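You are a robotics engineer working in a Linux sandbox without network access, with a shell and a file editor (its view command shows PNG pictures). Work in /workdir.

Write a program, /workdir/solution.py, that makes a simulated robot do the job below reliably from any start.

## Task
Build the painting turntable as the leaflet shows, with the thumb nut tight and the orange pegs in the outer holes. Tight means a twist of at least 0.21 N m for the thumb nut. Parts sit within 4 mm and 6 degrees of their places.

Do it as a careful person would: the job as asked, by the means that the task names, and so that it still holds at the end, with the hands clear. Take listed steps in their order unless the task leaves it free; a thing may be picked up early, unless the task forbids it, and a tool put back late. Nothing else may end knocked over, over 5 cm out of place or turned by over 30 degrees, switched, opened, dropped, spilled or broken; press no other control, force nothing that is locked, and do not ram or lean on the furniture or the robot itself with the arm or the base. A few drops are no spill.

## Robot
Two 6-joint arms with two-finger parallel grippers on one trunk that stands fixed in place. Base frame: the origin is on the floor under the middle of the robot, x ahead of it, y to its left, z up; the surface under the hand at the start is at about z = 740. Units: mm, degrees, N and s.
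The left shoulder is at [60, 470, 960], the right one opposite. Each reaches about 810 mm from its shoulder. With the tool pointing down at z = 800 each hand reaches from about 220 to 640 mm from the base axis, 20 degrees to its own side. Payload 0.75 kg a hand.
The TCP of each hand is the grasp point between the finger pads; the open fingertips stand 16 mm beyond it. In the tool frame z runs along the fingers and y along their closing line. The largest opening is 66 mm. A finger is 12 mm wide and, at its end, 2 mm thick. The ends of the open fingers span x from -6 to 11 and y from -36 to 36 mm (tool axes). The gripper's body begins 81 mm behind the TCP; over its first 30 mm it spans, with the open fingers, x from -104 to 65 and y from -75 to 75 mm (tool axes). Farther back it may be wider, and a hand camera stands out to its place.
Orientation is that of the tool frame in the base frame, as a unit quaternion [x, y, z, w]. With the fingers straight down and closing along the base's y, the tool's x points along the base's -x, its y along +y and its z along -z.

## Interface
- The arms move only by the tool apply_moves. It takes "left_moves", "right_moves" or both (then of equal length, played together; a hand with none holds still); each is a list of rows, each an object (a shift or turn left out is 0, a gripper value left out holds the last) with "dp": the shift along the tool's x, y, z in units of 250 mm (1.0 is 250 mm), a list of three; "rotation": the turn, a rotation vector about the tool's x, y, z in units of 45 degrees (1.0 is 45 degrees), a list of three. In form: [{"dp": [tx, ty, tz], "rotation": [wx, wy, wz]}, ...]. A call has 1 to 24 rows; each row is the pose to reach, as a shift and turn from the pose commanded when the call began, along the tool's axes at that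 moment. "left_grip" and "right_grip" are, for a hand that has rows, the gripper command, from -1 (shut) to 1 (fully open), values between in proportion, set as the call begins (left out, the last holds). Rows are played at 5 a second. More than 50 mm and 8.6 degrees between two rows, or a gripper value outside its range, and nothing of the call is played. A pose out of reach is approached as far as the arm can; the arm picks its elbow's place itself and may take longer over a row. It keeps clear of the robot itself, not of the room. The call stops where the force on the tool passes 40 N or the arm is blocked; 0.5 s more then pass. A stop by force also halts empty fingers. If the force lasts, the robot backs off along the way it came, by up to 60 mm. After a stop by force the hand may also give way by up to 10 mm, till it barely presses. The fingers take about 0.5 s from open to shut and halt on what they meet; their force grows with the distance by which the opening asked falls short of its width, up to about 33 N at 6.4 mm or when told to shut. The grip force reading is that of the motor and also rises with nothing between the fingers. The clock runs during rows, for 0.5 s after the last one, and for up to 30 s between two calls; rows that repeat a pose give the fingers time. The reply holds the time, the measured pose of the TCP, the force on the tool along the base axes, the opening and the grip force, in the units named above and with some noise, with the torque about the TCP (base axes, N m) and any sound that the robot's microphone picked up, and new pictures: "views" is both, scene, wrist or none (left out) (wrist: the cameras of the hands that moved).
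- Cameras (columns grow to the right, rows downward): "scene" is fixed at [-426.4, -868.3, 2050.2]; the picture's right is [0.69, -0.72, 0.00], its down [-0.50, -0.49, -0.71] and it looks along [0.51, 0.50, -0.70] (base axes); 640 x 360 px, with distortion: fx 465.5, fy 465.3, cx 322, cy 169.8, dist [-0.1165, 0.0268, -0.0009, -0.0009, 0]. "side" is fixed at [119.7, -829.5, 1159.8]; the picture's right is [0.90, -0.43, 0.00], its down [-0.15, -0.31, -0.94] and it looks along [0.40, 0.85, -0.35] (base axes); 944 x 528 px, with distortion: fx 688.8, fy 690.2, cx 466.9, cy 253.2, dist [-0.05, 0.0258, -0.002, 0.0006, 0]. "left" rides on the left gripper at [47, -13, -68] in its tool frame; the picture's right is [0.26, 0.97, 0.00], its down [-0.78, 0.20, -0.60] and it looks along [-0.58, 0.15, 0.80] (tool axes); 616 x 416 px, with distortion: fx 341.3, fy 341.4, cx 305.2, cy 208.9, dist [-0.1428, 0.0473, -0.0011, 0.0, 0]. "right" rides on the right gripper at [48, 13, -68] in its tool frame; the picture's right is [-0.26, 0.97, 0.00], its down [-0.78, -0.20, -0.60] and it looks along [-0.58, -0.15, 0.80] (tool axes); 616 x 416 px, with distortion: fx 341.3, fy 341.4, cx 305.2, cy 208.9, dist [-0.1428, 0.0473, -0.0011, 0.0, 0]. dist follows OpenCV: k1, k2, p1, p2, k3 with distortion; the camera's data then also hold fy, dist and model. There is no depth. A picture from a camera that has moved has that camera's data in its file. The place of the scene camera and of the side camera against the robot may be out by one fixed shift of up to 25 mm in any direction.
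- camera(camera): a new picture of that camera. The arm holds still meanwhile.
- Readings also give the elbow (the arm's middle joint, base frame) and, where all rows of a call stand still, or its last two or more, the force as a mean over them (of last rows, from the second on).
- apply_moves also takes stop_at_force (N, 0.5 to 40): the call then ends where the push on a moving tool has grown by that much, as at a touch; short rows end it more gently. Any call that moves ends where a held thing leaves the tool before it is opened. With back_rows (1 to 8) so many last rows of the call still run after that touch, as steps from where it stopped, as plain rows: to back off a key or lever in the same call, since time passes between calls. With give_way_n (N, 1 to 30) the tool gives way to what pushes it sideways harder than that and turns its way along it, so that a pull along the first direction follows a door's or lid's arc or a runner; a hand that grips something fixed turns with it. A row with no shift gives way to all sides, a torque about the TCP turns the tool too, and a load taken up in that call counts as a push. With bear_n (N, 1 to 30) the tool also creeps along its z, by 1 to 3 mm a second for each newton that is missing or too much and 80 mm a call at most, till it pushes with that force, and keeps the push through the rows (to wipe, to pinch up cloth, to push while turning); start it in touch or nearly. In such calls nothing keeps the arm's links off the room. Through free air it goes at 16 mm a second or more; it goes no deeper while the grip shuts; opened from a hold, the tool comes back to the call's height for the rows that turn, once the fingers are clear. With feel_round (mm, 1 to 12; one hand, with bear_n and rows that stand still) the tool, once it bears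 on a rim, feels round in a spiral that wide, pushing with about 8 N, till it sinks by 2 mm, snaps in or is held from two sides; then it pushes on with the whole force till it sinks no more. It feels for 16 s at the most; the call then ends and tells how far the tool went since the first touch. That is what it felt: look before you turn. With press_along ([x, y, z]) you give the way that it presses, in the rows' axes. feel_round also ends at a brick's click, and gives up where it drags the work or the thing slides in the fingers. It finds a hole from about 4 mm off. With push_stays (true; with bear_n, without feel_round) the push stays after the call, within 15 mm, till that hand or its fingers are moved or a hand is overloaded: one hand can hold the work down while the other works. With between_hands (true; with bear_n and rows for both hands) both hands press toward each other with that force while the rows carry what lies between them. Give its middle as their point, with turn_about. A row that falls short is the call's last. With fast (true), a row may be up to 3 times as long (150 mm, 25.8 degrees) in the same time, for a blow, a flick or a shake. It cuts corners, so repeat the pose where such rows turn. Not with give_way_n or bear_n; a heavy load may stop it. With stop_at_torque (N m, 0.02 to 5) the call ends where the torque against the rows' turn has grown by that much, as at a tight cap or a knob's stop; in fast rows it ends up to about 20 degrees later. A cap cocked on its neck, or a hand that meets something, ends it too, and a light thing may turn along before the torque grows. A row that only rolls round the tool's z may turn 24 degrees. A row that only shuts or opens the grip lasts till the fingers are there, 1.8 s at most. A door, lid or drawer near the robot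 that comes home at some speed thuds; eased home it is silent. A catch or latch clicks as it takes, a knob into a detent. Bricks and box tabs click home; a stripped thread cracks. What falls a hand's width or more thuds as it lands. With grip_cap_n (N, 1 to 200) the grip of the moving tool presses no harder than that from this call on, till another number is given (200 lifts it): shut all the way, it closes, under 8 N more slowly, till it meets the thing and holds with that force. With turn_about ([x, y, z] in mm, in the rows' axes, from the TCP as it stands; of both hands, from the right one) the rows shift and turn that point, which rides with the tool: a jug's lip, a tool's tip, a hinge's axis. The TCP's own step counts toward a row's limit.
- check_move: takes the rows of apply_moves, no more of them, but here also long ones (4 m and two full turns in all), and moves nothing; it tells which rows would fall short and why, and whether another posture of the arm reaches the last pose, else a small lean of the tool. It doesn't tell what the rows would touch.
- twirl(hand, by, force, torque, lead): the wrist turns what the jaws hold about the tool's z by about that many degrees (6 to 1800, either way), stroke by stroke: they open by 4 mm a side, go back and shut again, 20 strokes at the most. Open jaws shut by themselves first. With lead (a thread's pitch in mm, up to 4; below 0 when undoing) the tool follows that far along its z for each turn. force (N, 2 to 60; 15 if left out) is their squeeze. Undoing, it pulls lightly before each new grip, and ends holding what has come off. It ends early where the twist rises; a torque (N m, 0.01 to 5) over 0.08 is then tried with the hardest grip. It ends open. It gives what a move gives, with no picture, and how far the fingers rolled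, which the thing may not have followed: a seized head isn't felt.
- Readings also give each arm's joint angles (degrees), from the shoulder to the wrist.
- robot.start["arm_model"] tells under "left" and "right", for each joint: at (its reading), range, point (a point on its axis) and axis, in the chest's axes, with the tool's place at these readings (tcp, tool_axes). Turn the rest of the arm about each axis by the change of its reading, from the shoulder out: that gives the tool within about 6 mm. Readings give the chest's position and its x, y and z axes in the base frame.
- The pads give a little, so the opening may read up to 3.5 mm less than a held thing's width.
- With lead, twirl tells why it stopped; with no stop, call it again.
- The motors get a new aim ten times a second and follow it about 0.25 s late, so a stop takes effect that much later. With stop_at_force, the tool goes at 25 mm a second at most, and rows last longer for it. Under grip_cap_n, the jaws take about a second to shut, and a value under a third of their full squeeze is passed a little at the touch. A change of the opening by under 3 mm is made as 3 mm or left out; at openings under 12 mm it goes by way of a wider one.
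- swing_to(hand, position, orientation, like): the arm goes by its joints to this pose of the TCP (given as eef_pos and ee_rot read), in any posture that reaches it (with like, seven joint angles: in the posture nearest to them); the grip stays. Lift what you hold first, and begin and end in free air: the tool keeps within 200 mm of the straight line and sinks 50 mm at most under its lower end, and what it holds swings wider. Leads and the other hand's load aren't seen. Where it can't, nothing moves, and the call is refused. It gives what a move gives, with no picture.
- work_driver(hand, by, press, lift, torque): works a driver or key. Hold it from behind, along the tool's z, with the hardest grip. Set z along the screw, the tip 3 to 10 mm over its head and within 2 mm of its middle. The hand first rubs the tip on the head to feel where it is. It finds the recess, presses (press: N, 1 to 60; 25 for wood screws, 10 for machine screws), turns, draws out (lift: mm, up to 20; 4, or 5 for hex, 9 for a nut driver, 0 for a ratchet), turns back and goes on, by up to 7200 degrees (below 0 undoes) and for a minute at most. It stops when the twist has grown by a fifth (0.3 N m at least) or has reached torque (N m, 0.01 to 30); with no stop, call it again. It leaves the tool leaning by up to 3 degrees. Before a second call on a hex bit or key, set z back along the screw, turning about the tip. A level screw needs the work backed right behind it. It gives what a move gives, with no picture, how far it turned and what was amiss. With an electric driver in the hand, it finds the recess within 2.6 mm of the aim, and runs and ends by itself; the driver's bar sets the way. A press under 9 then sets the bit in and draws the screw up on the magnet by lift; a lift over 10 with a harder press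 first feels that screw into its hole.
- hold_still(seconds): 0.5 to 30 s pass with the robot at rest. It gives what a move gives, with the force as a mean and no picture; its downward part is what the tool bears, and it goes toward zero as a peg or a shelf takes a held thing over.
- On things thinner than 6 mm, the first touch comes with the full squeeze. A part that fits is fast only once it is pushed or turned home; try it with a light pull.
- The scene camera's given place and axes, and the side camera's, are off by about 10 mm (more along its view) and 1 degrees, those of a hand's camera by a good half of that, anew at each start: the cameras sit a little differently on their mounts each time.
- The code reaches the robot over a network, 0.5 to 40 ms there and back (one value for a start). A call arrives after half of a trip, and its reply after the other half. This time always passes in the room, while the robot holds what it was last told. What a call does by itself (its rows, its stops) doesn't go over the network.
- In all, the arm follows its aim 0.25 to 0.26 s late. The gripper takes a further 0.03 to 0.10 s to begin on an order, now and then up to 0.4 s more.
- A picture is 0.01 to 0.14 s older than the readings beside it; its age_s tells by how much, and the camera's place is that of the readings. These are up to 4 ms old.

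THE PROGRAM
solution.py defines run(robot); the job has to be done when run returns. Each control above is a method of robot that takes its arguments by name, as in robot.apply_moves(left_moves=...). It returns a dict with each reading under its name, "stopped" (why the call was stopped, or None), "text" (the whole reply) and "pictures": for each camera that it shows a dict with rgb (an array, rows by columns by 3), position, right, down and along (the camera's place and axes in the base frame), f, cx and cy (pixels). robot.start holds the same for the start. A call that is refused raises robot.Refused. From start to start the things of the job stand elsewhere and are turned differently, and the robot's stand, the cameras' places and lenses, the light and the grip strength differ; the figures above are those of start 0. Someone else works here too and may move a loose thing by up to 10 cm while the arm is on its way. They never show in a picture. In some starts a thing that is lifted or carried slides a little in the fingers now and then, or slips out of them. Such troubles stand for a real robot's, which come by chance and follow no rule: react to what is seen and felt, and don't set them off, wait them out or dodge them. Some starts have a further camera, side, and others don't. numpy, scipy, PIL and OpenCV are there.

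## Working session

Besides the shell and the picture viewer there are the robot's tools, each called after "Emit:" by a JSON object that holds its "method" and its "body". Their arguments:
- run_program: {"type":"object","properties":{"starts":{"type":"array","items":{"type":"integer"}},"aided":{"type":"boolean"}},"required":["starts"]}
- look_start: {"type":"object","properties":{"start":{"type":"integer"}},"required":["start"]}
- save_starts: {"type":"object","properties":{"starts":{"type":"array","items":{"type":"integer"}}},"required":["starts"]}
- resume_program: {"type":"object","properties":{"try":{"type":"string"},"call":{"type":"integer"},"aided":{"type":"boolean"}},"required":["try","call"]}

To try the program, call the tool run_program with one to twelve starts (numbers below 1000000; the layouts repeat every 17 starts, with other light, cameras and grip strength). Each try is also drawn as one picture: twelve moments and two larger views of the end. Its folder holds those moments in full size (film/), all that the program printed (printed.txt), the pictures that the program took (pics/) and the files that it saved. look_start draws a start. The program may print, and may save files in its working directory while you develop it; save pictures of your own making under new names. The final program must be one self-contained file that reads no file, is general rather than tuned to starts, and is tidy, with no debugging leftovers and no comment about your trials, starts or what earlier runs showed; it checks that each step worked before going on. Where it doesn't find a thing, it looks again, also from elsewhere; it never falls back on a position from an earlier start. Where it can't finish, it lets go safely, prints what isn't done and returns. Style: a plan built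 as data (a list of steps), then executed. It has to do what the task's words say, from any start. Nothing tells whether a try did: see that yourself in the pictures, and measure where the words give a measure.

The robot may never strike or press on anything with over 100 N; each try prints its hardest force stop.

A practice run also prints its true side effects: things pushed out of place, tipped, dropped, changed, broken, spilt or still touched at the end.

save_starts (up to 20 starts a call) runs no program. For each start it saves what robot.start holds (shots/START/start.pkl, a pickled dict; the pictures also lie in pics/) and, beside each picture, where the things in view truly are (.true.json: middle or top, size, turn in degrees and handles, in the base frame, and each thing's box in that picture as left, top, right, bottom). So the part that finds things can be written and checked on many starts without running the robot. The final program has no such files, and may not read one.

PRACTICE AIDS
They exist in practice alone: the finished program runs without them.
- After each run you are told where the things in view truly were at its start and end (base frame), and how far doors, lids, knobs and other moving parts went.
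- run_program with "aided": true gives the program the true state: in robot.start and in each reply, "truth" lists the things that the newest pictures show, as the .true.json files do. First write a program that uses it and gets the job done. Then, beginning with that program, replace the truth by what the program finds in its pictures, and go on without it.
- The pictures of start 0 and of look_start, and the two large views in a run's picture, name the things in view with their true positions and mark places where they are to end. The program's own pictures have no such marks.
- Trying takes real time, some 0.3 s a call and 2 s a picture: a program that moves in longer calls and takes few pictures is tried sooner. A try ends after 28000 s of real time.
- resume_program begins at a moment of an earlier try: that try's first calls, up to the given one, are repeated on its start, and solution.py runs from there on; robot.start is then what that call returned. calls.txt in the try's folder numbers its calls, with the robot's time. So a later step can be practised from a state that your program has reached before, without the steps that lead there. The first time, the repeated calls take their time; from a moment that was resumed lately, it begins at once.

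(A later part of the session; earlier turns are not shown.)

```bash
cd /workdir && cat src/c_shapes.py src/d_picture.py
```

```text
# ---------------------------------------------------------------- shapes

MOST_FACES = 18
FAR = 30.0


def solid(corners):
    """The face planes of a convex body, padded to one length."""
    planes = np.unique(ConvexHull(corners).equations.round(5), axis=0)
    return planes[np.arange(MOST_FACES) % len(planes)]


def cuboid(xs, ys, zs):
    return np.array(list(itertools.product(xs, ys, zs)), float)


def ring(radius, z, count, x=0.0, y=0.0):
    angles = np.arange(count) * 2 * np.pi / count
    return np.c_[x + radius * np.cos(angles), y + radius * np.sin(angles), np.full(count, z)]


def distance_to(solids, points):
    """For each point, about how far it lies outside the nearest of the solids."""
    return (solids[..., :3] @ points.T + solids[..., 3:]).max(1).min(0)


class Shape:
    """A rigid thing: convex solids, edges that a camera sees, and coloured spots."""

    def __init__(self, name, colour=None, spacing=2.0):
        self.name, self.colour, self.spacing = name, colour, spacing
        self.solids = np.zeros((0, MOST_FACES, 4))
        self.skin = np.zeros((0, 3))
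        self.edges = np.zeros((0, 7))
        self.spots = np.zeros((0, 3))
        self.drums = []

    def body(self, corners):
        self.solids = np.r_[self.solids, [solid(corners)]]
        self.skin = np.r_[self.skin, corners]

    def samples(self, a, b, weight):
        a, b = np.array(a, float), np.array(b, float)
        count = max(1, round(norm(b - a) / self.spacing))
        points = a + (b - a) * (np.arange(count)[:, None] + 0.5) / count
        return np.c_[points, np.tile(np.r_[unit(b - a), weight], (count, 1))]

    def line(self, a, b, weight=1.0):
        self.edges = np.r_[self.edges, self.samples(a, b, weight)]

    def loop(self, corners, weight=1.0):
        for a, b in zip(corners, np.roll(corners, -1, 0)):
            self.line(a, b, weight)

    def rectangle(self, xs, ys, z, weight=1.0):
        self.loop(cuboid(xs, ys, [z])[[0, 1, 3, 2]], weight)

    def circle(self, radius, z, x=0.0, y=0.0, weight=1.0):
        count = max(10, round(2 * np.pi * radius / self.spacing))
        tangents = np.cross(UP, ring(1, 0, count))
        self.edges = np.r_[self.edges, np.c_[ring(radius, z, count, x, y), tangents,
                                             np.full(count, weight)]]

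    def block(self, xs, ys, zs, top=1.0, sides=0.5, bottom=0.5):
        self.body(cuboid(xs, ys, zs))
        self.rectangle(xs, ys, zs[1], top)
        self.rectangle(xs, ys, zs[0], bottom)
        for x, y in itertools.product(xs, ys):
            self.line((x, y, zs[0]), (x, y, zs[1]), sides)

    def drum(self, radius, zs, top=1.0, sides=1.0, bottom=1.0):
        self.body(np.r_[ring(radius, zs[0], 16), ring(radius, zs[1], 16)])
        self.circle(radius, zs[1], weight=top)
        self.circle(radius, zs[0], weight=bottom)
        self.drums.append((radius, zs, sides))

    def paint(self, *points):
        self.spots = np.vstack([self.spots, *points])

    def join(self, other, pose):
        self.solids = np.r_[self.solids, other.solids_at(pose)]
        self.skin = np.r_[self.skin, put(pose, other.skin)]
        points, directions, weights = np.split(other.edges, [3, 6], 1)
        self.edges = np.r_[self.edges, np.c_[put(pose, points), directions @ pose[:3, :3].T, weights]]

    def outline(self, eye):
        """The edge samples as seen from the eye: point, direction and weight."""
        edges = [self.edges]
        for radius, zs, weight in self.drums:
            if norm(eye[:2]) > 1.5 * radius:
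                half = np.degrees(np.arccos(radius / norm(eye[:2])))
                for angle in bearing_of(eye) + np.array([half, -half]):
                    ends = put(turn('z', angle), cuboid([radius], [0], zs))
                    edges.append(self.samples(*ends, weight))
        edges = np.vstack(edges)
        return edges[edges[:, 6] > 0]

    @property
    def size(self):
        return np.ptp(self.skin[:, :2], axis=0).max()

    def solids_at(self, pose):
        return self.solids @ inv(pose)

    def points_at(self, pose):
        return put(pose, np.r_[self.skin, self.edges[:, :3]])

    def gap_to(self, points):
        """How near these points, given in its own axes, come to it; FAR at the most."""
        near = np.all((points > self.skin.min(0) - FAR) & (points < self.skin.max(0) + FAR), axis=1)
        return min(distance_to(self.solids, points[near]).min(), FAR) if near.any() else FAR


BASE_HEIGHT, SOCKETS, PIN_HEIGHT, PIN_WIDTH = 28.0, 100.0, 29.0, 9.8
BEARING_HEIGHT, HUB_BODY, HUB_HEIGHT = 9.0, 26.0, 48.0
ARM_HEIGHT, OUTER_HOLE = 12.0, 72.0
PEG_PIN, PEG_COLLAR, PEG_HEIGHT = 10.0, 16.0, 33.0
NUT_HEIGHT = 16.0
POST_HEIGHT = 96.0
PANEL_HALF, PANEL_HEIGHT = 94.0, 80.0
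STRIP_HEIGHT = 17.0


def base_shape():
    """Its origin is the middle of the top face; the other parts' is at the bottom."""
    shape = Shape('base', 'grey', 5.0)
    shape.block((-120, 120), (-120, 120), (-BASE_HEIGHT, 0), sides=0, bottom=0.2)
    for x, y in itertools.product((-SOCKETS, SOCKETS), repeat=2):
        shape.rectangle((x - 12, x + 12), (y - 12, y + 12), 0)
    shape.spacing = 2.0
    shape.drum(PIN_WIDTH / 2, (0, PIN_HEIGHT - 3), top=0, bottom=0.5)
    return shape


def bearing_shape():
    shape = Shape('bearing', 'red')
    shape.drum(15, (0, 9), top=0.5, sides=0.2, bottom=0.2)
    shape.circle(12.5, 9)
    shape.circle(8, 9)
    shape.paint(ring(10.3, 9, 20))
    return shape


def hub_shape():
    shape = Shape('hub', 'grey', 2.5)
    shape.drum(29, (0, HUB_BODY), sides=0.2, bottom=0.2)
    shape.spacing = 2.0
    shape.drum(4, (HUB_BODY, HUB_HEIGHT), top=0.3, sides=0.7, bottom=0.5)
    for x, y in itertools.product((-16, 16), repeat=2):
        shape.block((x - 4, x + 4), (y - 4, y + 4), (HUB_BODY, HUB_BODY + 8), 0.6, 0.6, 0.6)
    shape.paint(ring(26, HUB_BODY, 20), ring(12, HUB_BODY, 8))
    return shape


def cross_arm_shape():
    """With its notch up."""
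    shape = Shape('cross arm', 'wood', 3.0)
    for sign in (-1, 1):
        xs = sorted((sign * 11.3, sign * 85))
        shape.block(xs, (-11, 11), (0, ARM_HEIGHT), top=0, sides=0.4, bottom=0)
        shape.line((sign * 11.3, -11, ARM_HEIGHT), (sign * 11.3, 11, ARM_HEIGHT), 0.6)
        for z in (0, ARM_HEIGHT):
            shape.line((sign * 85, -11, z), (sign * 85, 11, z))
            for x, radius in itertools.product((46, OUTER_HOLE), (3.2, 4.6)):
                sunk = (4.6 - radius) * (1 if z == 0 else -1)
                shape.circle(radius, z + sunk, sign * x, weight=0.5)
            shape.paint(cuboid(sign * np.array([18, 28, 36, 55, 63, 81]), (-7, 7), [z]))
        shape.line((-85, sign * 11, 0), (85, sign * 11, 0))
        for y in (-11, 11):
            shape.line((xs[0], y, ARM_HEIGHT), (xs[1], y, ARM_HEIGHT))
    shape.block((-11.3, 11.3), (-11, 11), (0, 6), top=0.4, sides=0, bottom=0)
    shape.circle(4.6, 0)
    shape.circle(4.6, 6, weight=0.6)
    return shape


def nut_shape():
    shape = Shape('thumb nut', 'black')
    rims = [put(turn('z', 15), ring(16.1, z, 12)) for z in (2.6, NUT_HEIGHT)]
    shape.body(np.vstack(rims))
    shape.body(np.r_[ring(8, 0, 8), ring(8, 2.6, 8)])
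    shape.drums.append((15.9, (2.6, NUT_HEIGHT), 0.5))
    for rim, weight in zip(rims, (0.7, 1.0)):
        shape.loop(rim, weight)
    shape.circle(4.2, NUT_HEIGHT, weight=0.7)
    shape.paint(ring(11, NUT_HEIGHT, 14), ring(15.6, 9, 12))
    return shape


def peg_shape():
    shape = Shape('peg', 'orange', 1.5)
    shape.drum(2.9, (0, PEG_PIN), top=0, sides=0.7, bottom=0.3)
    shape.drum(9, (PEG_PIN, PEG_COLLAR), top=0.7)
    shape.drum(6.5, (PEG_COLLAR, PEG_HEIGHT), bottom=0.3)
    shape.paint(ring(4, PEG_HEIGHT, 6), ring(9, 13, 10), ring(7.7, PEG_COLLAR, 8),
                ring(6.5, 21, 8), ring(6.5, 29, 8))
    return shape


def strip_shape():
    shape = Shape('peg strip', 'wood', 4.0)
    shape.block((-95, 95), (-20, 20), (0, STRIP_HEIGHT))
    for x in (-67.5, -22.5, 22.5, 67.5):
        shape.circle(3.6, STRIP_HEIGHT, x, weight=0.5)
    shape.paint(cuboid(np.linspace(-88, 88, 9), (-15, 15), [STRIP_HEIGHT]))
    return shape


def post_shape():
    shape = Shape('post', 'grey', 1.8)
    shape.body(cuboid((-10, 10), (-10, 10), (0, POST_HEIGHT)))
    side = [(10, -10, 0), (10, -2.4, 0), (5, -2.4, 0), (5, 2.4, 0), (10, 2.4, 0)]
    section = np.vstack([put(turn('z', angle), side) for angle in (0, 90, 180, 270)])
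    shape.loop(section + UP * POST_HEIGHT)
    shape.loop(section, 0.6)
    shape.spacing = 5.0
    for x, y, _ in section[np.abs(section).max(1) > 9]:
        shape.line((x, y, 0), (x, y, POST_HEIGHT), 0.7)
    shape.paint(*[cuboid((-r, r), (-r, r), (0, POST_HEIGHT)) for r in (2, 5, 8)])
    return shape


def panel_shape():
    shape = Shape('panel', 'blue', 4.0)
    half = np.array([(PANEL_HALF - 4, 0, 0), (PANEL_HALF, 0, 4), (PANEL_HALF, 0, PANEL_HEIGHT - 4),
                     (PANEL_HALF - 4, 0, PANEL_HEIGHT)])
    faces = [np.r_[half, half[::-1] * (-1, 1, 1)] + (0, y, 0) for y in (-1.5, 1.5)]
    shape.body(np.vstack(faces))
    for face in faces:
        for a, b, weight in zip(face, np.roll(face, -1, 0), (1, 0.7, 1, 1, 1, 0.7, 1, 0.3)):
            shape.line(a, b, weight)
    shape.spacing = 1.5
    for a, b in zip(*faces):
        shape.line(a, b)
    shape.paint(cuboid(np.linspace(-88, 88, 9), (-1.5, 1.5), (20, 50, 75)))
    return shape


def leaflet_shape():
    """Its origin is the middle of the sheet's lower edge."""
    shape = Shape('leaflet', 'grey', 8.0)
    foot, top = cuboid([0], (-210, 210), [0]), cuboid([148.5], (210, -210), [257.2])
    shape.loop(np.r_[foot, top])
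    shape.body(np.r_[foot, top, top * (1, 1, 0)])
    return shape


def block_shape(name, xs, ys, zs, spacing):
    shape = Shape(name, spacing=spacing)
    shape.block(xs, ys, zs)
    return shape


def finger_pieces(width, side):
    """The corners of the convex pieces of one finger, in the tool's axes."""
    sections = [((-1.7, 8.3), (-0.2, 1.3), 15.8), ((-9.2, 12.7), (1.8, 10.4), -5),
                ((-20.2, 18.8), (4.5, 23.5), -34), ((-29.2, 28.8), (6, 30), -50),
                ((-22, 22), (6, 30), -76)]
    slices = [cuboid(xs, side * (np.array(ys) + width / 2), [z]) for xs, ys, z in sections]
    return [np.r_[a, b] for a, b in zip(slices, slices[1:])]


def fingertips_shape(width):
    shape = Shape('fingertips', spacing=1.2)
    for side in (-1, 1):
        outline = np.array([(-12.6, 2.9, -14.8), (-1.6, -0.2, 16), (8.3, -0.2, 16),
                            (8.3, 1.2, 16), (12.5, 10.3, -4.8)])
        outline[:, 1] = side * (outline[:, 1] + width / 2)
        for a, b, weight in zip(outline, outline[1:], (0.3, 2.0, 0.0, 0.6)):
            shape.line(a, b, weight)
    return shape


@lru_cache(None)
def hand_shape(width):
    """The fingers, the rail, both camera housings and the wrist."""
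    shape = Shape('hand', spacing=7.0)
    pieces = finger_pieces(width, -1) + finger_pieces(width, 1)
    pieces += [cuboid((-24, 24), (-77, 77), (-100, -76)), cuboid((20, 65), (-24, 24), (-95, -72)),
               cuboid((-118, -40), (-26, 26), (-140, -97)), cuboid((-40, 40), (-40, 40), (-230, -100))]
    for corners in pieces:
        shape.body(corners)
        for i, j in itertools.combinations(range(8), 2):
            if i ^ j in (1, 2, 4):
                shape.line(corners[i], corners[j])
    return shape


BASE, BEARING, HUB, CROSS_ARM = base_shape(), bearing_shape(), hub_shape(), cross_arm_shape()
NUT, PEG, STRIP, POST, PANEL = nut_shape(), peg_shape(), strip_shape(), post_shape(), panel_shape()
LEAFLET = leaflet_shape()
RACK = block_shape('rack', (-72, 72), (-73, 73), (0, 28), 12.0)
STAND = block_shape('robot stand', (-300, 178), (-700, 700), (0, 98), 500.0)
NO_SOLIDS = np.zeros((0, MOST_FACES, 4))


# ---------------------------------------------------------------- pictures

COLOUR_MIX = np.array([[0.33, 0.34, 0.33], [0.8, -0.8, 0.0], [0.0, -0.6, 0.6]], np.float32)

# The ranges of log(red / green), log(blue / green) and brightness, against the base's white.
COLOURS = {
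    'red': ((0.6, 9), (-0.45, 0.3), (0.2, 9)),
    'orange': ((0.5, 9), (-9, -0.4), (0.15, 9)),
    'wood': ((0.05, 0.58), (-9, -0.17), (0.2, 9)),
    'grey': ((-0.1, 0.12), (-0.08, 0.2), (0.2, 9)),
    'black': ((-0.16, 0.3), (-0.3, 0.4), (-1, 0.33)),
    'blue': ((-9, -0.05), (0.18, 9), (0.0, 9)),
}


def camera_pose(picture):
    u, _, v = np.linalg.svd(np.array([picture['right'], picture['down'], picture['along']]).T)
    pose = shift(*picture['position'])
    pose[:3, :3] = u @ v
    return pose


def sample(image, pixels):
    """The image at these pixels, given as rows by columns by 2; 0 outside it."""
    pixels = np.asarray(pixels, np.float32)
    return cv2.remap(image, pixels[..., 0], pixels[..., 1], cv2.INTER_LINEAR)


def cover(mask, pixels):
    """Clears the convex patch of a mask that these pixels span."""
    cv2.fillConvexPoly(mask, cv2.convexHull(np.clip(pixels, -9999, 9999).round().astype(np.int32)), 0)


class Picture:
    """A picture of a hand camera, with the arm's state when it was taken."""

    def __init__(self, arm):
        data = arm.reply['pictures'][arm.side]
        self.arm, self.joints, self.width = arm, arm.joints.copy(), arm.width
        self.rgb = np.ascontiguousarray(data['rgb'])
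        self.focal = np.array([data['f'], data.get('fy', data['f'])])
        self.centre = np.array([data['cx'], data['cy']])
        self.distortion = data.get('dist', np.zeros(5))
        self.place()

    def place(self, hide_fingers=True):
        """Sets the camera's pose and the fingers' mask from the calibration."""
        self.tool = self.arm.pose_at(self.joints)
        self.pose = self.tool @ self.arm.mount
        Picture.grain.cache_clear()
        free = np.ones(self.rgb.shape[:2], np.uint8)
        if hide_fingers:
            for side in (-1, 1):
                for corners in finger_pieces(self.width, side)[:3]:
                    cover(free, self.project(put(self.tool, corners), reach=1.1))
        self.free = cv2.erode(free, np.ones((5, 5)), borderValue=0)

    def project(self, points, reach=2.0):
        local = (points - at(self.pose)) @ self.pose[:3, :3]
        flat = local[..., :2] / np.maximum(local[..., 2:], 3.0)
        x, y = flat[..., 0], flat[..., 1]
        k1, k2, p1, p2, _ = self.distortion
        r = np.minimum(x * x + y * y, reach)
        skew = np.stack([2 * p1 * x * y + p2 * (r + 2 * x * x),
                         2 * p2 * x * y + p1 * (r + 2 * y * y)], -1)
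        flat = flat * (1 + k1 * r + k2 * r * r)[..., None] + skew * (r < reach)[..., None]
        return flat * self.focal + self.centre

    def scale(self, point):
        """Pixels to the mm at this point."""
        return self.focal[0] / max(norm(point - at(self.pose)), 30.0)

    def in_view(self, points):
        return sample(self.free, self.project(points)[None])[0] > 0

    def unblocked(self, points, solids):
        """Whether the camera's ray to each point misses all the solids."""
        if not len(solids):
            return np.ones(len(points), bool)
        eye = at(self.pose)
        outside = (solids[..., :3] @ eye + solids[..., 3] + 0.3)[..., None]
        slope = solids[..., :3] @ (points - eye).T
        share = -outside / np.where(np.abs(slope) < 1e-9, 1e-9, slope)
        enters = np.where(slope < 0, share, 0).max(1)
        leaves = np.where(slope >= 0, share, 1).min(1)
        return ~((enters > 0) & (enters < np.minimum(leaves, 1))).any(0)

    @lru_cache(6)
    def mixed(self):
        return cv2.GaussianBlur(self.rgb.astype(np.float32) @ COLOUR_MIX.T, (0, 0), 0.6)

    @lru_cache(16)
    def grain(self, blur):
        """How clear an edge is at each pixel, times (cos, sin) of twice its direction."""
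        if blur:
            return cv2.GaussianBlur(self.grain(0), (0, 0), blur) * np.float32(0.8 + 0.4 * blur)
        level = 8 * (self.mixed()[..., :1] + 25)
        gx, gy = cv2.Sobel(self.mixed(), -1, 1, 0) / level, cv2.Sobel(self.mixed(), -1, 0, 1) / level
        total = np.ones(3, np.float32)
        xx, yy, xy = (gx * gx) @ total, (gy * gy) @ total, (gx * gy) @ total
        return np.dstack([xx - yy, 2 * xy]) * (self.free / (xx + yy + 0.05 ** 2))[..., None]

    @lru_cache(24)
    def colour(self, name):
        """How well each pixel has the named colour, from 0 to 1."""
        smooth = cv2.GaussianBlur(self.rgb, (0, 0), 0.8)
        red, green, blue = cv2.split(smooth / self.arm.white.astype(np.float32) + 0.02)
        measures = np.log(red / green), np.log(blue / green), np.maximum(np.maximum(red, green), blue)
        share = self.free.astype(np.float32)
        for values, (low, high), soft in zip(measures, COLOURS[name], (0.08, 0.08, 0.1)):
            share *= np.clip(0.5 + np.minimum(values - low, high - values) / soft, 0, 1)
        if name == 'grey':
            share[smooth.min(2) > 235] = 1
        return share

    def edge_near(self, pixels, normals, reach):
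        """How far along each normal the best edge lies, and whether there is one."""
        steps = np.arange(-reach - 1.5, reach + 1.6, 0.5)
        lines = pixels[:, None] + steps[:, None] * normals[:, None]
        along = normals[:, None, ::-1] * (1, -1)
        profile = sum(sample(self.mixed(), lines + k * along) for k in (-1, 0, 1)) / 3
        change = norm(profile[:, 4:] - profile[:, :-4], axis=2)
        clear = (change / (profile[:, 2:-2, 0] + 25))[:, 1:-1]
        before, here, after = change[:, :-2], change[:, 1:-1], change[:, 2:]
        peak = (here >= before) & (here > after) & (here > 5) & (clear > 0.06)
        peak &= sample(self.free, lines[:, 3:-3]) > 0
        steps = steps[3:-3]
        merit = peak * np.sqrt(np.minimum(clear, 0.6)) * np.exp(-(steps / reach) ** 2)
        best = np.arange(len(pixels)), merit.argmax(1)
        bend = np.minimum(before[best] - 2 * here[best] + after[best], -1e-6)
        return steps[best[1]] + 0.25 * (before[best] - after[best]) / bend, merit[best] > 0


class Sight:
    """What one picture can show of a shape at a pose, and how that shifts with the pose."""

    def __init__(self, picture, shape, pose, others=NO_SOLIDS):
        self.picture, self.shape = picture, shape
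        edges = shape.outline(put(inv(pose), at(picture.pose)))
        points = put(pose, np.r_[edges[:, :3], shape.spots])
        seen = picture.unblocked(points, shape.solids_at(pose))
        self.whole = edges[seen[:len(edges)], 6].sum()
        seen &= picture.in_view(points)
        if seen.any():
            seen[seen] = picture.unblocked(points[seen], others)
        self.edges, self.spots = edges[seen[:len(edges)]], shape.spots[seen[len(edges):]]
        self.weights = self.edges[:, 6]

    def trace(self, points, pose, pivot):
        """The points' pixels, and their change with a small step in the pivot's axes."""
        points = put(pose, points)
        moved = self.picture.project(points + 0.1 * np.r_[[[0, 0, 0]], pivot[:3, :3].T][:, None])
        slopes = (moved[1:] - moved[0]).transpose(1, 2, 0) / 0.1
        turns = np.radians(np.cross(put(inv(pivot), points)[:, None], slopes))
        return moved[0], np.concatenate([slopes, turns], 2)

    def trace_edges(self, pose, pivot):
        pixels, slopes = self.trace(self.edges[:, :3], pose, pivot)
        along = np.einsum('nij,nj->ni', slopes[..., :3], self.edges[:, 3:6] @ (inv(pivot) @ pose)[:3, :3].T)
        return pixels, unit(along[:, ::-1] * (1, -1)), slopes

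    def sharpness(self, pose, frame):
        """How well a shift in the frame's xz plane would show, in its worst direction."""
        if len(self.edges) < 5:
            return 0.0
        _, normals, slopes = self.trace_edges(pose, frame)
        rows = np.einsum('ni,nij->nj', normals, slopes)[:, [0, 2]]
        return np.linalg.eigvalsh((rows.T * self.weights) @ rows)[0]


@dataclass
class Fit:
    pose: np.ndarray
    match: float          # the share of the visible edges that were found where expected
    seen: float           # the share of the edges that the best picture could show
    tint: float           # how well the spots have the shape's colour
    certainty: np.ndarray  # the information matrix of a step in the pivot's axes

    def good(self, match=0.5, seen=0.2, tint=0.4):
        return self.match >= match and self.seen >= seen and self.tint >= tint

    def sure(self, seen):
        """Enough for a thing that is expected there; glare may hide its colour."""
        return self.good(0.45, seen, 0.25) or self.good(0.6, seen, 0.0)


def grid(**halves):
    """Steps on a grid; each named axis has its half range and spacing."""
    axes = [spread(*halves[name]) if name in halves else [0.0]
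            for name in ('x', 'y', 'z', 'rx', 'ry', 'rz')]
    return np.array(list(itertools.product(*axes)))


def seek(shape, poses, pictures, steps, fineness, others=NO_SOLIDS, pivot=None):
    """The best of the poses, each tried with all the small steps, and its score."""
    best = -np.inf, poses[0]
    for pose in poses:
        frame = shift(*at(pose)) if pivot is None else pivot
        lines, spots, weight, count = np.zeros(len(steps)), np.zeros(len(steps)), 15.0, 3.0
        for picture in pictures:
            sight = Sight(picture, shape, pose, others)
            if len(sight.edges) < 5:
                continue
            blur = 2.0 ** np.clip(round(np.log2(0.6 * fineness * picture.scale(at(pose)))), 0, 3)
            pixels, normals, slopes = sight.trace_edges(pose, frame)
            wanted = np.c_[normals[:, 0] ** 2 - normals[:, 1] ** 2, 2 * normals.prod(1)]
            grain = sample(picture.grain(blur), pixels + np.tensordot(steps, slopes, (1, 2)))
            lines += np.minimum((grain * wanted).sum(2), 0.8) @ sight.weights
            weight += sight.weights.sum()
            if len(sight.spots):
                pixels, slopes = sight.trace(sight.spots, pose, frame)
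                spots += sample(picture.colour(shape.colour),
                                pixels + np.tensordot(steps, slopes, (1, 2))).sum(1)
                count += len(pixels)
        scores = lines / weight + 0.5 * spots / count
        if scores.max() > best[0]:
            best = scores.max(), frame @ motion(steps[scores.argmax()]) @ inv(frame) @ pose
    return best[1], best[0]


def refine(views, pose, doubt, others=NO_SOLIDS, pivot=None, reach=2.0):
    """Draws a pose onto the edges in the views, which are pairs of picture and shape.

    doubt is how far the pose may be out along and about the pivot's axes; reach is
    how far, in mm, the edges are first looked for.
    """
    pivot = shift(*at(pose)) if pivot is None else pivot
    prior, step, start = np.diag(1 / np.square(doubt)), np.zeros(6), pose
    for share in (1.0, 0.7, 0.5, 0.3, 0.0, 0.0):
        if share in (1.0, 0.3):
            sights = [Sight(picture, shape, pose, others) for picture, shape in views]
            sights = [sight for sight in sights if len(sight.edges) >= 5]
        if not sights:
            return Fit(start, 0.0, 0.0, 0.0, np.zeros((6, 6)))
        found = []
        for sight in sights:
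            pixels, normals, slopes = sight.trace_edges(pose, pivot)
            span = round(max(2.0, share * reach * sight.picture.scale(at(pivot))))
            offsets, there = sight.picture.edge_near(pixels, normals, span)
            found.append(np.c_[np.einsum('ni,nij->nj', normals, slopes), offsets,
                               there * sight.weights, np.full(len(pixels), 0.4 * span)])
        rows, offsets, weights, width = np.split(np.vstack(found), [6, 7, 8], 1)
        change = np.zeros(6)
        for _ in range(4):
            misses = offsets - rows @ change[:, None]
            weighted = rows * weights / (1 + (misses / width) ** 2) ** 2
            certainty = weighted.T @ rows
            change = np.linalg.solve(certainty + prior, weighted.T @ offsets[:, 0] - prior @ step)
        step += change
        pose = pivot @ motion(step) @ inv(pivot) @ start
    tints = [sample(s.picture.colour(s.shape.colour), s.picture.project(put(pose, s.spots))[None])[0]
             for s in sights if len(s.spots)]
    return Fit(pose, weights[np.abs(misses) < 1.2].sum() / sum(s.weights.sum() for s in sights),
               max(s.weights.sum() / s.whole for s in sights),
               np.concatenate(tints).mean() if tints else 1.0, certainty)
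```

```bash
cd /workdir && cat src/e_calibration.py src/f_finding.py
```

```text
# ---------------------------------------------------------------- calibration

def carried(pose):
    """Takes a small step in a frame at this pose to the same step in the outer axes."""
    turned = pose[:3, :3]
    lever = np.radians(np.cross(at(pose), turned.T).T)
    return np.block([[turned, lever], [np.zeros((3, 3)), turned]])


class Calibration:
    """Finds each arm's joint offsets, camera mount and footing from the fingers and the base."""

    ARM_DOUBT = [1.2, 1.0, 1.0, 2.5, 2.5, 2.5] + [7.0, 7.0, 7.0, 0.8, 0.8, 0.8] + [1.0, 2.0, 0.6, 0.3, 0.35, 0.01]
    BASE_DOUBT = [60.0, 60.0, 2.0, 6.0]
    STRAY = np.array([0.35, 0.35, 0.35, 0.06, 0.06, 0.06])

    def __init__(self, arms):
        self.arms = arms
        self.given = [arm.mount.copy() for arm in arms]
        self.doubts = np.tile(self.ARM_DOUBT, len(arms))
        self.values = np.zeros(len(self.doubts))
        self.places = []
        self.sightings = {}

    def new_place(self, pose):
        """The base stands somewhere else from now on."""
        self.places.append(level(pose, TABLE + BASE_HEIGHT))
        self.values = np.r_[self.values, np.zeros(4)]
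        self.doubts = np.r_[self.doubts, self.BASE_DOUBT]

    def base(self, place=-1, values=None):
        values = (self.values if values is None else values)[len(self.ARM_DOUBT) * len(self.arms):].reshape(-1, 4)
        return shift(*values[place, :3]) @ self.places[place] @ turn('z', values[place, 3])

    def note(self, key, picture, place, fit, stray):
        """Keeps where the camera was against the base (or the fingers: place None)."""
        to_camera = carried(inv(picture.pose) @ fit.pose)
        spread_ = to_camera @ inv(fit.certainty + 1e-3 * np.eye(6)) @ to_camera.T
        weight = np.linalg.cholesky(inv(spread_ + np.diag(stray ** 2))).T
        self.sightings[key] = (self.arms.index(picture.arm), picture.joints, place,
                               inv(picture.pose) @ fit.pose, weight)

    def see_fingers(self, pictures):
        arm = pictures[0].arm
        for picture in pictures:
            picture.place(hide_fingers=False)
            picture.pose = arm.mount.copy()
        pose = np.eye(4)
        if arm.side not in self.sightings:
            shape, first = fingertips_shape(pictures[0].width), pictures[:1]
            for half, fineness in ((21.0, 1.5), (3.0, 0.5)):
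                steps = grid(x=(half, fineness), y=(half, fineness))
                depths = [shift(z=z) @ pose for z in spread(half, 2 * fineness)]
                pose, _ = seek(shape, depths, first, steps, fineness, pivot=np.eye(4))
        views = [(picture, fingertips_shape(picture.width)) for picture in pictures]
        fit = refine(views, pose, [3, 3, 3, 1, 0.5, 1.5], pivot=pose, reach=1.5)
        if fit.match > 0.5:
            self.note(arm.side, pictures[0], None, fit, np.array([0.15, 0.15, 0.15, 0.2, 0.2, 0.1]))
            self.solve()
        for picture in pictures:
            picture.place()
        return fit.match > 0.5

    def see_base(self, picture, swing):
        """Fits the base, which may seem to be out by this many degrees."""
        picture.place()
        pose = self.base()
        while swing > 0.5:
            fineness = max(swing / 12, 0.2)
            steps = grid(rx=(swing, fineness), ry=(swing, fineness))
            middle = shift(*at(pose))
            depths = [between(middle, shift(*at(picture.pose)), share) @ inv(middle) @ pose @ turn('z', yaw)
                      for share in spread(swing / 250, 0.02) for yaw in spread(swing / 2, 2.0)]
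            pose, _ = seek(BASE, depths, [picture], steps, 5 * fineness, pivot=picture.pose)
            doubt = [10, 10, 10, swing / 2, swing / 2, swing / 2]
            pose = refine([(picture, BASE)], pose, doubt, pivot=pose, reach=10 * fineness).pose
            swing /= 4
        fit = refine([(picture, BASE)], pose, [5, 5, 5, 2, 2, 2], pivot=pose, reach=2.5)
        self.sightings.pop(tuple(picture.joints), None)
        if fit.good(0.6, 0.25):
            self.note(tuple(picture.joints), picture, len(self.places) - 1, fit, self.STRAY)
            self.solve()
        return fit

    def agrees(self, picture):
        misses = dict(zip(self.sightings, self.misses(self.values)))
        return norm(misses.get(tuple(picture.joints), np.inf)) < 6.5

    def see_white(self, pictures):
        points = put(self.base(), cuboid(spread(75, 30), spread(75, 30), [0]))
        colours = [sample(picture.rgb, picture.project(points[picture.in_view(points)])[None])[0]
                   for picture in pictures if picture.in_view(points).any()]
        colours = np.vstack(colours).astype(float)
        colours = colours[colours.max(1) <= np.percentile(colours.max(1), 40)]
        pictures[0].arm.white = colours.mean(0) * 1.05

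    def settings(self, values):
        """For each arm its joints' offsets, its camera's mount and its footing."""
        for arm, given, own in zip(self.arms, self.given, np.split(values, [18, 36])):
            yield own[:6], given @ motion(own[6:12]), shift(*arm.shoulder) @ motion(own[12:]) @ shift(*-arm.shoulder)

    def misses(self, values):
        result, settings = [], list(self.settings(values))
        for index, joints, place, seen, weight in self.sightings.values():
            offsets, camera, footing = settings[index]
            if place is not None:
                tool = footing @ self.arms[index].chain(joints + offsets)[-1]
                camera = inv(self.base(place, values)) @ tool @ camera
            result.append(weight @ step_of(seen @ camera))
        return np.array(result)

    def solve(self):
        for _ in range(2):
            misses = self.misses(self.values)
            slopes = np.stack([(self.misses(self.values + 0.01 * nudge) - misses) / 0.01
                               for nudge in np.eye(len(self.values))], 2)
            change = np.zeros(len(self.values))
            for tolerance in (1e6, 100, 30, 10, 4, 4):
                trust = 1 / (1 + np.square(misses + slopes @ change).mean(1) / tolerance)
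                normal = np.einsum('n,nij,nik->jk', trust, slopes, slopes) + np.diag(self.doubts ** -2)
                pull = np.einsum('n,nij,ni->j', trust, slopes, misses) + self.values / self.doubts ** 2
                change = -np.linalg.solve(normal, pull)
            self.values = self.values + change
        for arm, setting in zip(self.arms, self.settings(self.values)):
            arm.offsets, arm.mount, arm.footing = setting


# ---------------------------------------------------------------- the parts

def turns(period, step):
    return [turn('z', angle) for angle in np.arange(0, period, step)]


@dataclass(eq=False)
class Kind:
    """How parts of one kind are found and held."""
    shape: Shape
    count: int
    side: str          # the arm on whose side they lie
    top: float         # the height at which their colour shows from above
    patch: tuple       # the length and width of that patch
    stances: list      # the ways in which one may rest on the table under the patch
    alike: list = ()   # the turns after which it is the same
    width: float = 0   # between the fingers
    spots: list = ()   # where the fingertips may come down to, facing along y
    feet: tuple = ((0, 0, 0),)   # the points that must enter its seat


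AS_IS = [np.eye(4)]
ROUND = turns(360, 15)
FLIPPED = shift(z=ARM_HEIGHT) @ turn('x', 180)
PEG_LYING = shift(z=8.9) @ turn('y', 98.5) @ shift(z=-PEG_HEIGHT / 2)

STRIPS = Kind(STRIP, 1, 'right', STRIP_HEIGHT, (190, 40), AS_IS)
CROSS_ARMS = Kind(CROSS_ARM, 2, 'right', ARM_HEIGHT, (170, 22), AS_IS + [FLIPPED],
                  turns(360, 180), 22, [side @ shift(-34, 0, 2.5) for side in AS_IS + [FLIPPED]])
HUBS = Kind(HUB, 1, 'right', HUB_BODY, (58, 58), turns(90, 10),
            turns(360, 90), 58, [yaw @ shift(z=10) for yaw in turns(90, 15)])
BEARINGS = Kind(BEARING, 1, 'right', 9, (25, 25), AS_IS, ROUND, 30, [shift(z=1.5)])
NUTS = Kind(NUT, 1, 'right', NUT_HEIGHT, (31, 31), turns(30, 10), turns(360, 30), 31, [shift(-TIP[0], 0, 4)])
PEGS = Kind(PEG, 4, 'right', 20, (18, 18),
            AS_IS + [shift(z=7)] + [yaw @ PEG_LYING for yaw in turns(360, 20)],
            ROUND, 13, [shift(z=PEG_COLLAR + 4.5)])
PANELS = Kind(PANEL, 4, 'left', 8 + PANEL_HEIGHT, (188, 5), [shift(z=8)],
              turns(360, 180), 3, [shift(z=PANEL_HEIGHT - 22)], ((-92, 0, 0), (92, 0, 0)))
POSTS = Kind(POST, 4, 'left', POST_HEIGHT, (20, 20), turns(90, 10),
             turns(360, 90), 20, [shift(z=POST_HEIGHT - 25)])
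KINDS = {kind.shape: kind for kind in (STRIPS, CROSS_ARMS, HUBS, BEARINGS, NUTS, PEGS, PANELS, POSTS)}
TURNING = (HUB, CROSS_ARM, NUT, PEG)


@dataclass(eq=False)
class Thing:
    shape: Shape
    pose: np.ndarray
    fitted: bool = False

    @property
    def kind(self):
        return KINDS[self.shape]

    @property
    def middle(self):
        return put(self.pose, (self.shape.skin.min(0) + self.shape.skin.max(0)) / 2)


def joined(things):
    """Several things as one, in the axes of the first."""
    shape = Shape('joined')
    for thing in things:
        shape.join(thing.shape, inv(things[0].pose) @ thing.pose)
    return Thing(shape, things[0].pose)


class Bench:
    """What is known to stand on the table."""

    def __init__(self):
        self.base = Thing(BASE, shift(550, 0, TABLE + BASE_HEIGHT), fitted=True)
        self.things = [self.base, Thing(STAND, shift(z=TABLE))]

    def loose(self, shape):
        return [thing for thing in self.things if thing.shape is shape and not thing.fitted]

    def fitted(self, shape):
        """In the order in which they were fitted."""
        return [thing for thing in self.things if thing.shape is shape and thing.fitted]

    def add_fitted(self, thing, pose):
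        self.things.remove(thing)
        self.things.append(thing)
        thing.pose, thing.fitted = pose, True

    def move_base(self, pose):
        change = pose @ inv(self.base.pose)
        for thing in self.things:
            if thing.fitted:
                thing.pose = change @ thing.pose

    def spin(self, degrees):
        """The hub has turned, with all that it carries."""
        change = self.base.pose @ turn('z', degrees) @ inv(self.base.pose)
        for thing in self.turning():
            thing.pose = change @ thing.pose

    def turning(self):
        return [thing for shape in TURNING for thing in self.fitted(shape)]

    def standing(self):
        return [self.base] + self.fitted(POST)

    def solids(self, *without):
        """All that can hide a thing from a camera."""
        return np.vstack([NO_SOLIDS] + [thing.shape.solids_at(thing.pose) for thing in self.things
                                        if thing not in without and thing.shape not in (RACK, STAND)])

    def clearance(self, shape, pose, without=(), further=()):
        """How near a shape at this pose comes to the things on the table."""
        gap = FAR
        for thing in [*self.things, *further]:
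            if thing not in without:
                relative = inv(thing.pose) @ pose
                gap = min(gap, thing.shape.gap_to(shape.points_at(relative)),
                          shape.gap_to(thing.shape.points_at(inv(relative))))
        return gap


# ---------------------------------------------------------------- finding things

CELL = 2.0
AREAS = {'right': ((200, 840), (-560, 170)), 'left': ((200, 860), (90, 560))}


def patch_filter(patch, yaw):
    """Answers to a patch of this size and turn that stands out from its surroundings."""
    offsets = np.arange(-(patch[0] // 4) - 6, patch[0] // 4 + 7) * CELL
    x, y, _ = np.abs(put(turn('z', -yaw), cuboid(offsets, offsets, [0]))).T
    outside = np.hypot(x, y) - patch[0] / 2
    if patch[0] != patch[1]:
        outside = np.maximum(x - patch[0] / 2, y - patch[1] / 2)
    inner, rim = outside <= 0, (outside > 2) & (outside < 10)
    return np.float32(inner / inner.sum() - rim / rim.sum()).reshape(len(offsets), -1)


def candidates(kind, pictures, known):
    """The likeliest places of a kind, from its colour as seen from above."""
    xs, ys = [np.arange(*span, CELL) for span in AREAS[kind.side]]
    points = np.dstack(np.meshgrid(xs, ys, [TABLE + kind.top], indexing='ij'))
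    total, weight = 0.0, 0.05
    for picture in pictures:
        unexplained = np.ones_like(picture.free)
        for thing in known:
            if thing.shape.colour == kind.shape.colour and thing.shape is not kind.shape:
                cover(unexplained, picture.project(thing.shape.points_at(thing.pose)))
        pixels = picture.project(points)
        sharpness = (300 / norm(points - at(picture.pose), axis=2)) ** 4
        sharpness *= sample(cv2.erode(unexplained, np.ones((5, 5))), pixels)
        total = total + sharpness * sample(picture.colour(kind.shape.colour), pixels)
        weight = weight + sharpness * sample(picture.free, pixels)
    plan = np.float32(total / weight)
    yaws = [0] if kind.patch[0] == kind.patch[1] else np.arange(0, 180, min(4, kind.patch[1] / 2))
    best, best_yaw = np.full(plan.shape, -1.0), np.zeros(plan.shape)
    for yaw in yaws:
        answer = cv2.filter2D(plan, -1, patch_filter(kind.patch, yaw))
        best_yaw[answer > best] = yaw
        best = np.maximum(best, answer)
    for _ in range(kind.count + 4):
        cell = np.unravel_index(best.argmax(), best.shape)
        if best[cell] < 0.1:
            return
        place = shift(*points[cell][:2], TABLE) @ turn('z', best_yaw[cell])
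        local = np.abs(put(inv(place), points))
        best[(local[..., 0] < kind.patch[0] / 2 + 8) & (local[..., 1] < kind.patch[1] / 2 + 8)] = -1
        yield place


def best_views(shape, pose, pictures, others, count=4):
    def worth(picture):
        sight = Sight(picture, shape, pose, others)
        return sight.weights.sum() / max(sight.whole, 1) * picture.scale(at(pose))
    return sorted(pictures, key=worth, reverse=True)[:count]


RESTING = [3, 3, 1, 0.01, 0.01, 5]


def examine(shape, stances, pictures, others, half, swing=4.0, doubt=RESTING):
    """The best fit of a resting thing within half mm and swing degrees of one of the stances."""
    def steps(pose, half, swing, fineness):
        if shape in (BEARING, PEG) and abs(pose[2, 2]) > 0.9:
            swing = 0.0
        return grid(x=(half, fineness), y=(half, fineness), rz=(swing, 100 / shape.size * fineness))

    pictures = best_views(shape, stances[0], pictures, others)
    rough = sorted((seek(shape, [pose], pictures, steps(pose, half, swing, 2.0), 2.0, others)
                    for pose in stances), key=lambda found: -found[1])
    fits = []
    for pose, score in rough[:3]:
        if score > 0.8 * rough[0][1] or not fits:
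            pose, _ = seek(shape, [pose], pictures, steps(pose, 3, 500 / shape.size, 1.0), 1.0, others)
            fits.append(refine([(picture, shape) for picture in pictures], pose, doubt, others, reach=1.5))
    return max(fits, key=lambda fit: (fit.match + 0.3 * fit.tint) * min(1, fit.seen / 0.4))


def find(kind, pictures, bench):
    """Adds the missing parts of a kind to the bench; returns places that may hide more."""
    doubtful = []
    for place in candidates(kind, pictures, bench.things):
        known = [thing for thing in bench.things if thing.shape is kind.shape]
        if len(known) == kind.count:
            break
        spot = at(place) + UP * (kind.top - 2)
        if any(thing.shape.gap_to(put(inv(thing.pose), [spot])) < 6 for thing in known):
            continue
        others = bench.solids()
        stances = [place @ stance for stance in kind.stances]
        stances = [pose for pose in stances if distance_to(others, Thing(kind.shape, pose).middle[None]) > 0]
        if stances:
            swing = 4.0 if kind.patch[0] != kind.patch[1] else 0.0
            fit = examine(kind.shape, stances, pictures, others, 8.0, swing)
            fit.pose[2, 3] = min(stances, key=lambda pose: norm((pose - fit.pose)[2] * (9, 9, 9, 1)))[2, 3]
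            thing = Thing(kind.shape, fit.pose)
            note('  find', kind.shape.name, fit)  # dbg
            if fit.good(0.56, 0.3, 0.3) and all(norm(thing.middle - other.middle) > 14 for other in known):
                bench.things.append(thing)
            elif fit.tint > 0.3:
                doubtful.append((fit.match + 0.3 * fit.tint, spot))
    return [spot for _, spot in sorted(doubtful, key=lambda entry: -entry[0])]


def find_leaflet(pictures, bench):
    middle = shift(165, 0, 6 - BASE_HEIGHT) @ bench.base.pose
    pictures = best_views(LEAFLET, middle, pictures, bench.solids(), 6)
    pose, _ = seek(LEAFLET, [shift(y=y) @ middle for y in spread(100, 50)], pictures,
                   grid(x=(48, 4), y=(28, 4), rz=(9, 1.5)), 4.0, bench.solids())
    return refine([(picture, LEAFLET) for picture in pictures], pose, [5, 5, 1, 0.01, 1, 3],
                  bench.solids(), reach=5.0)
```

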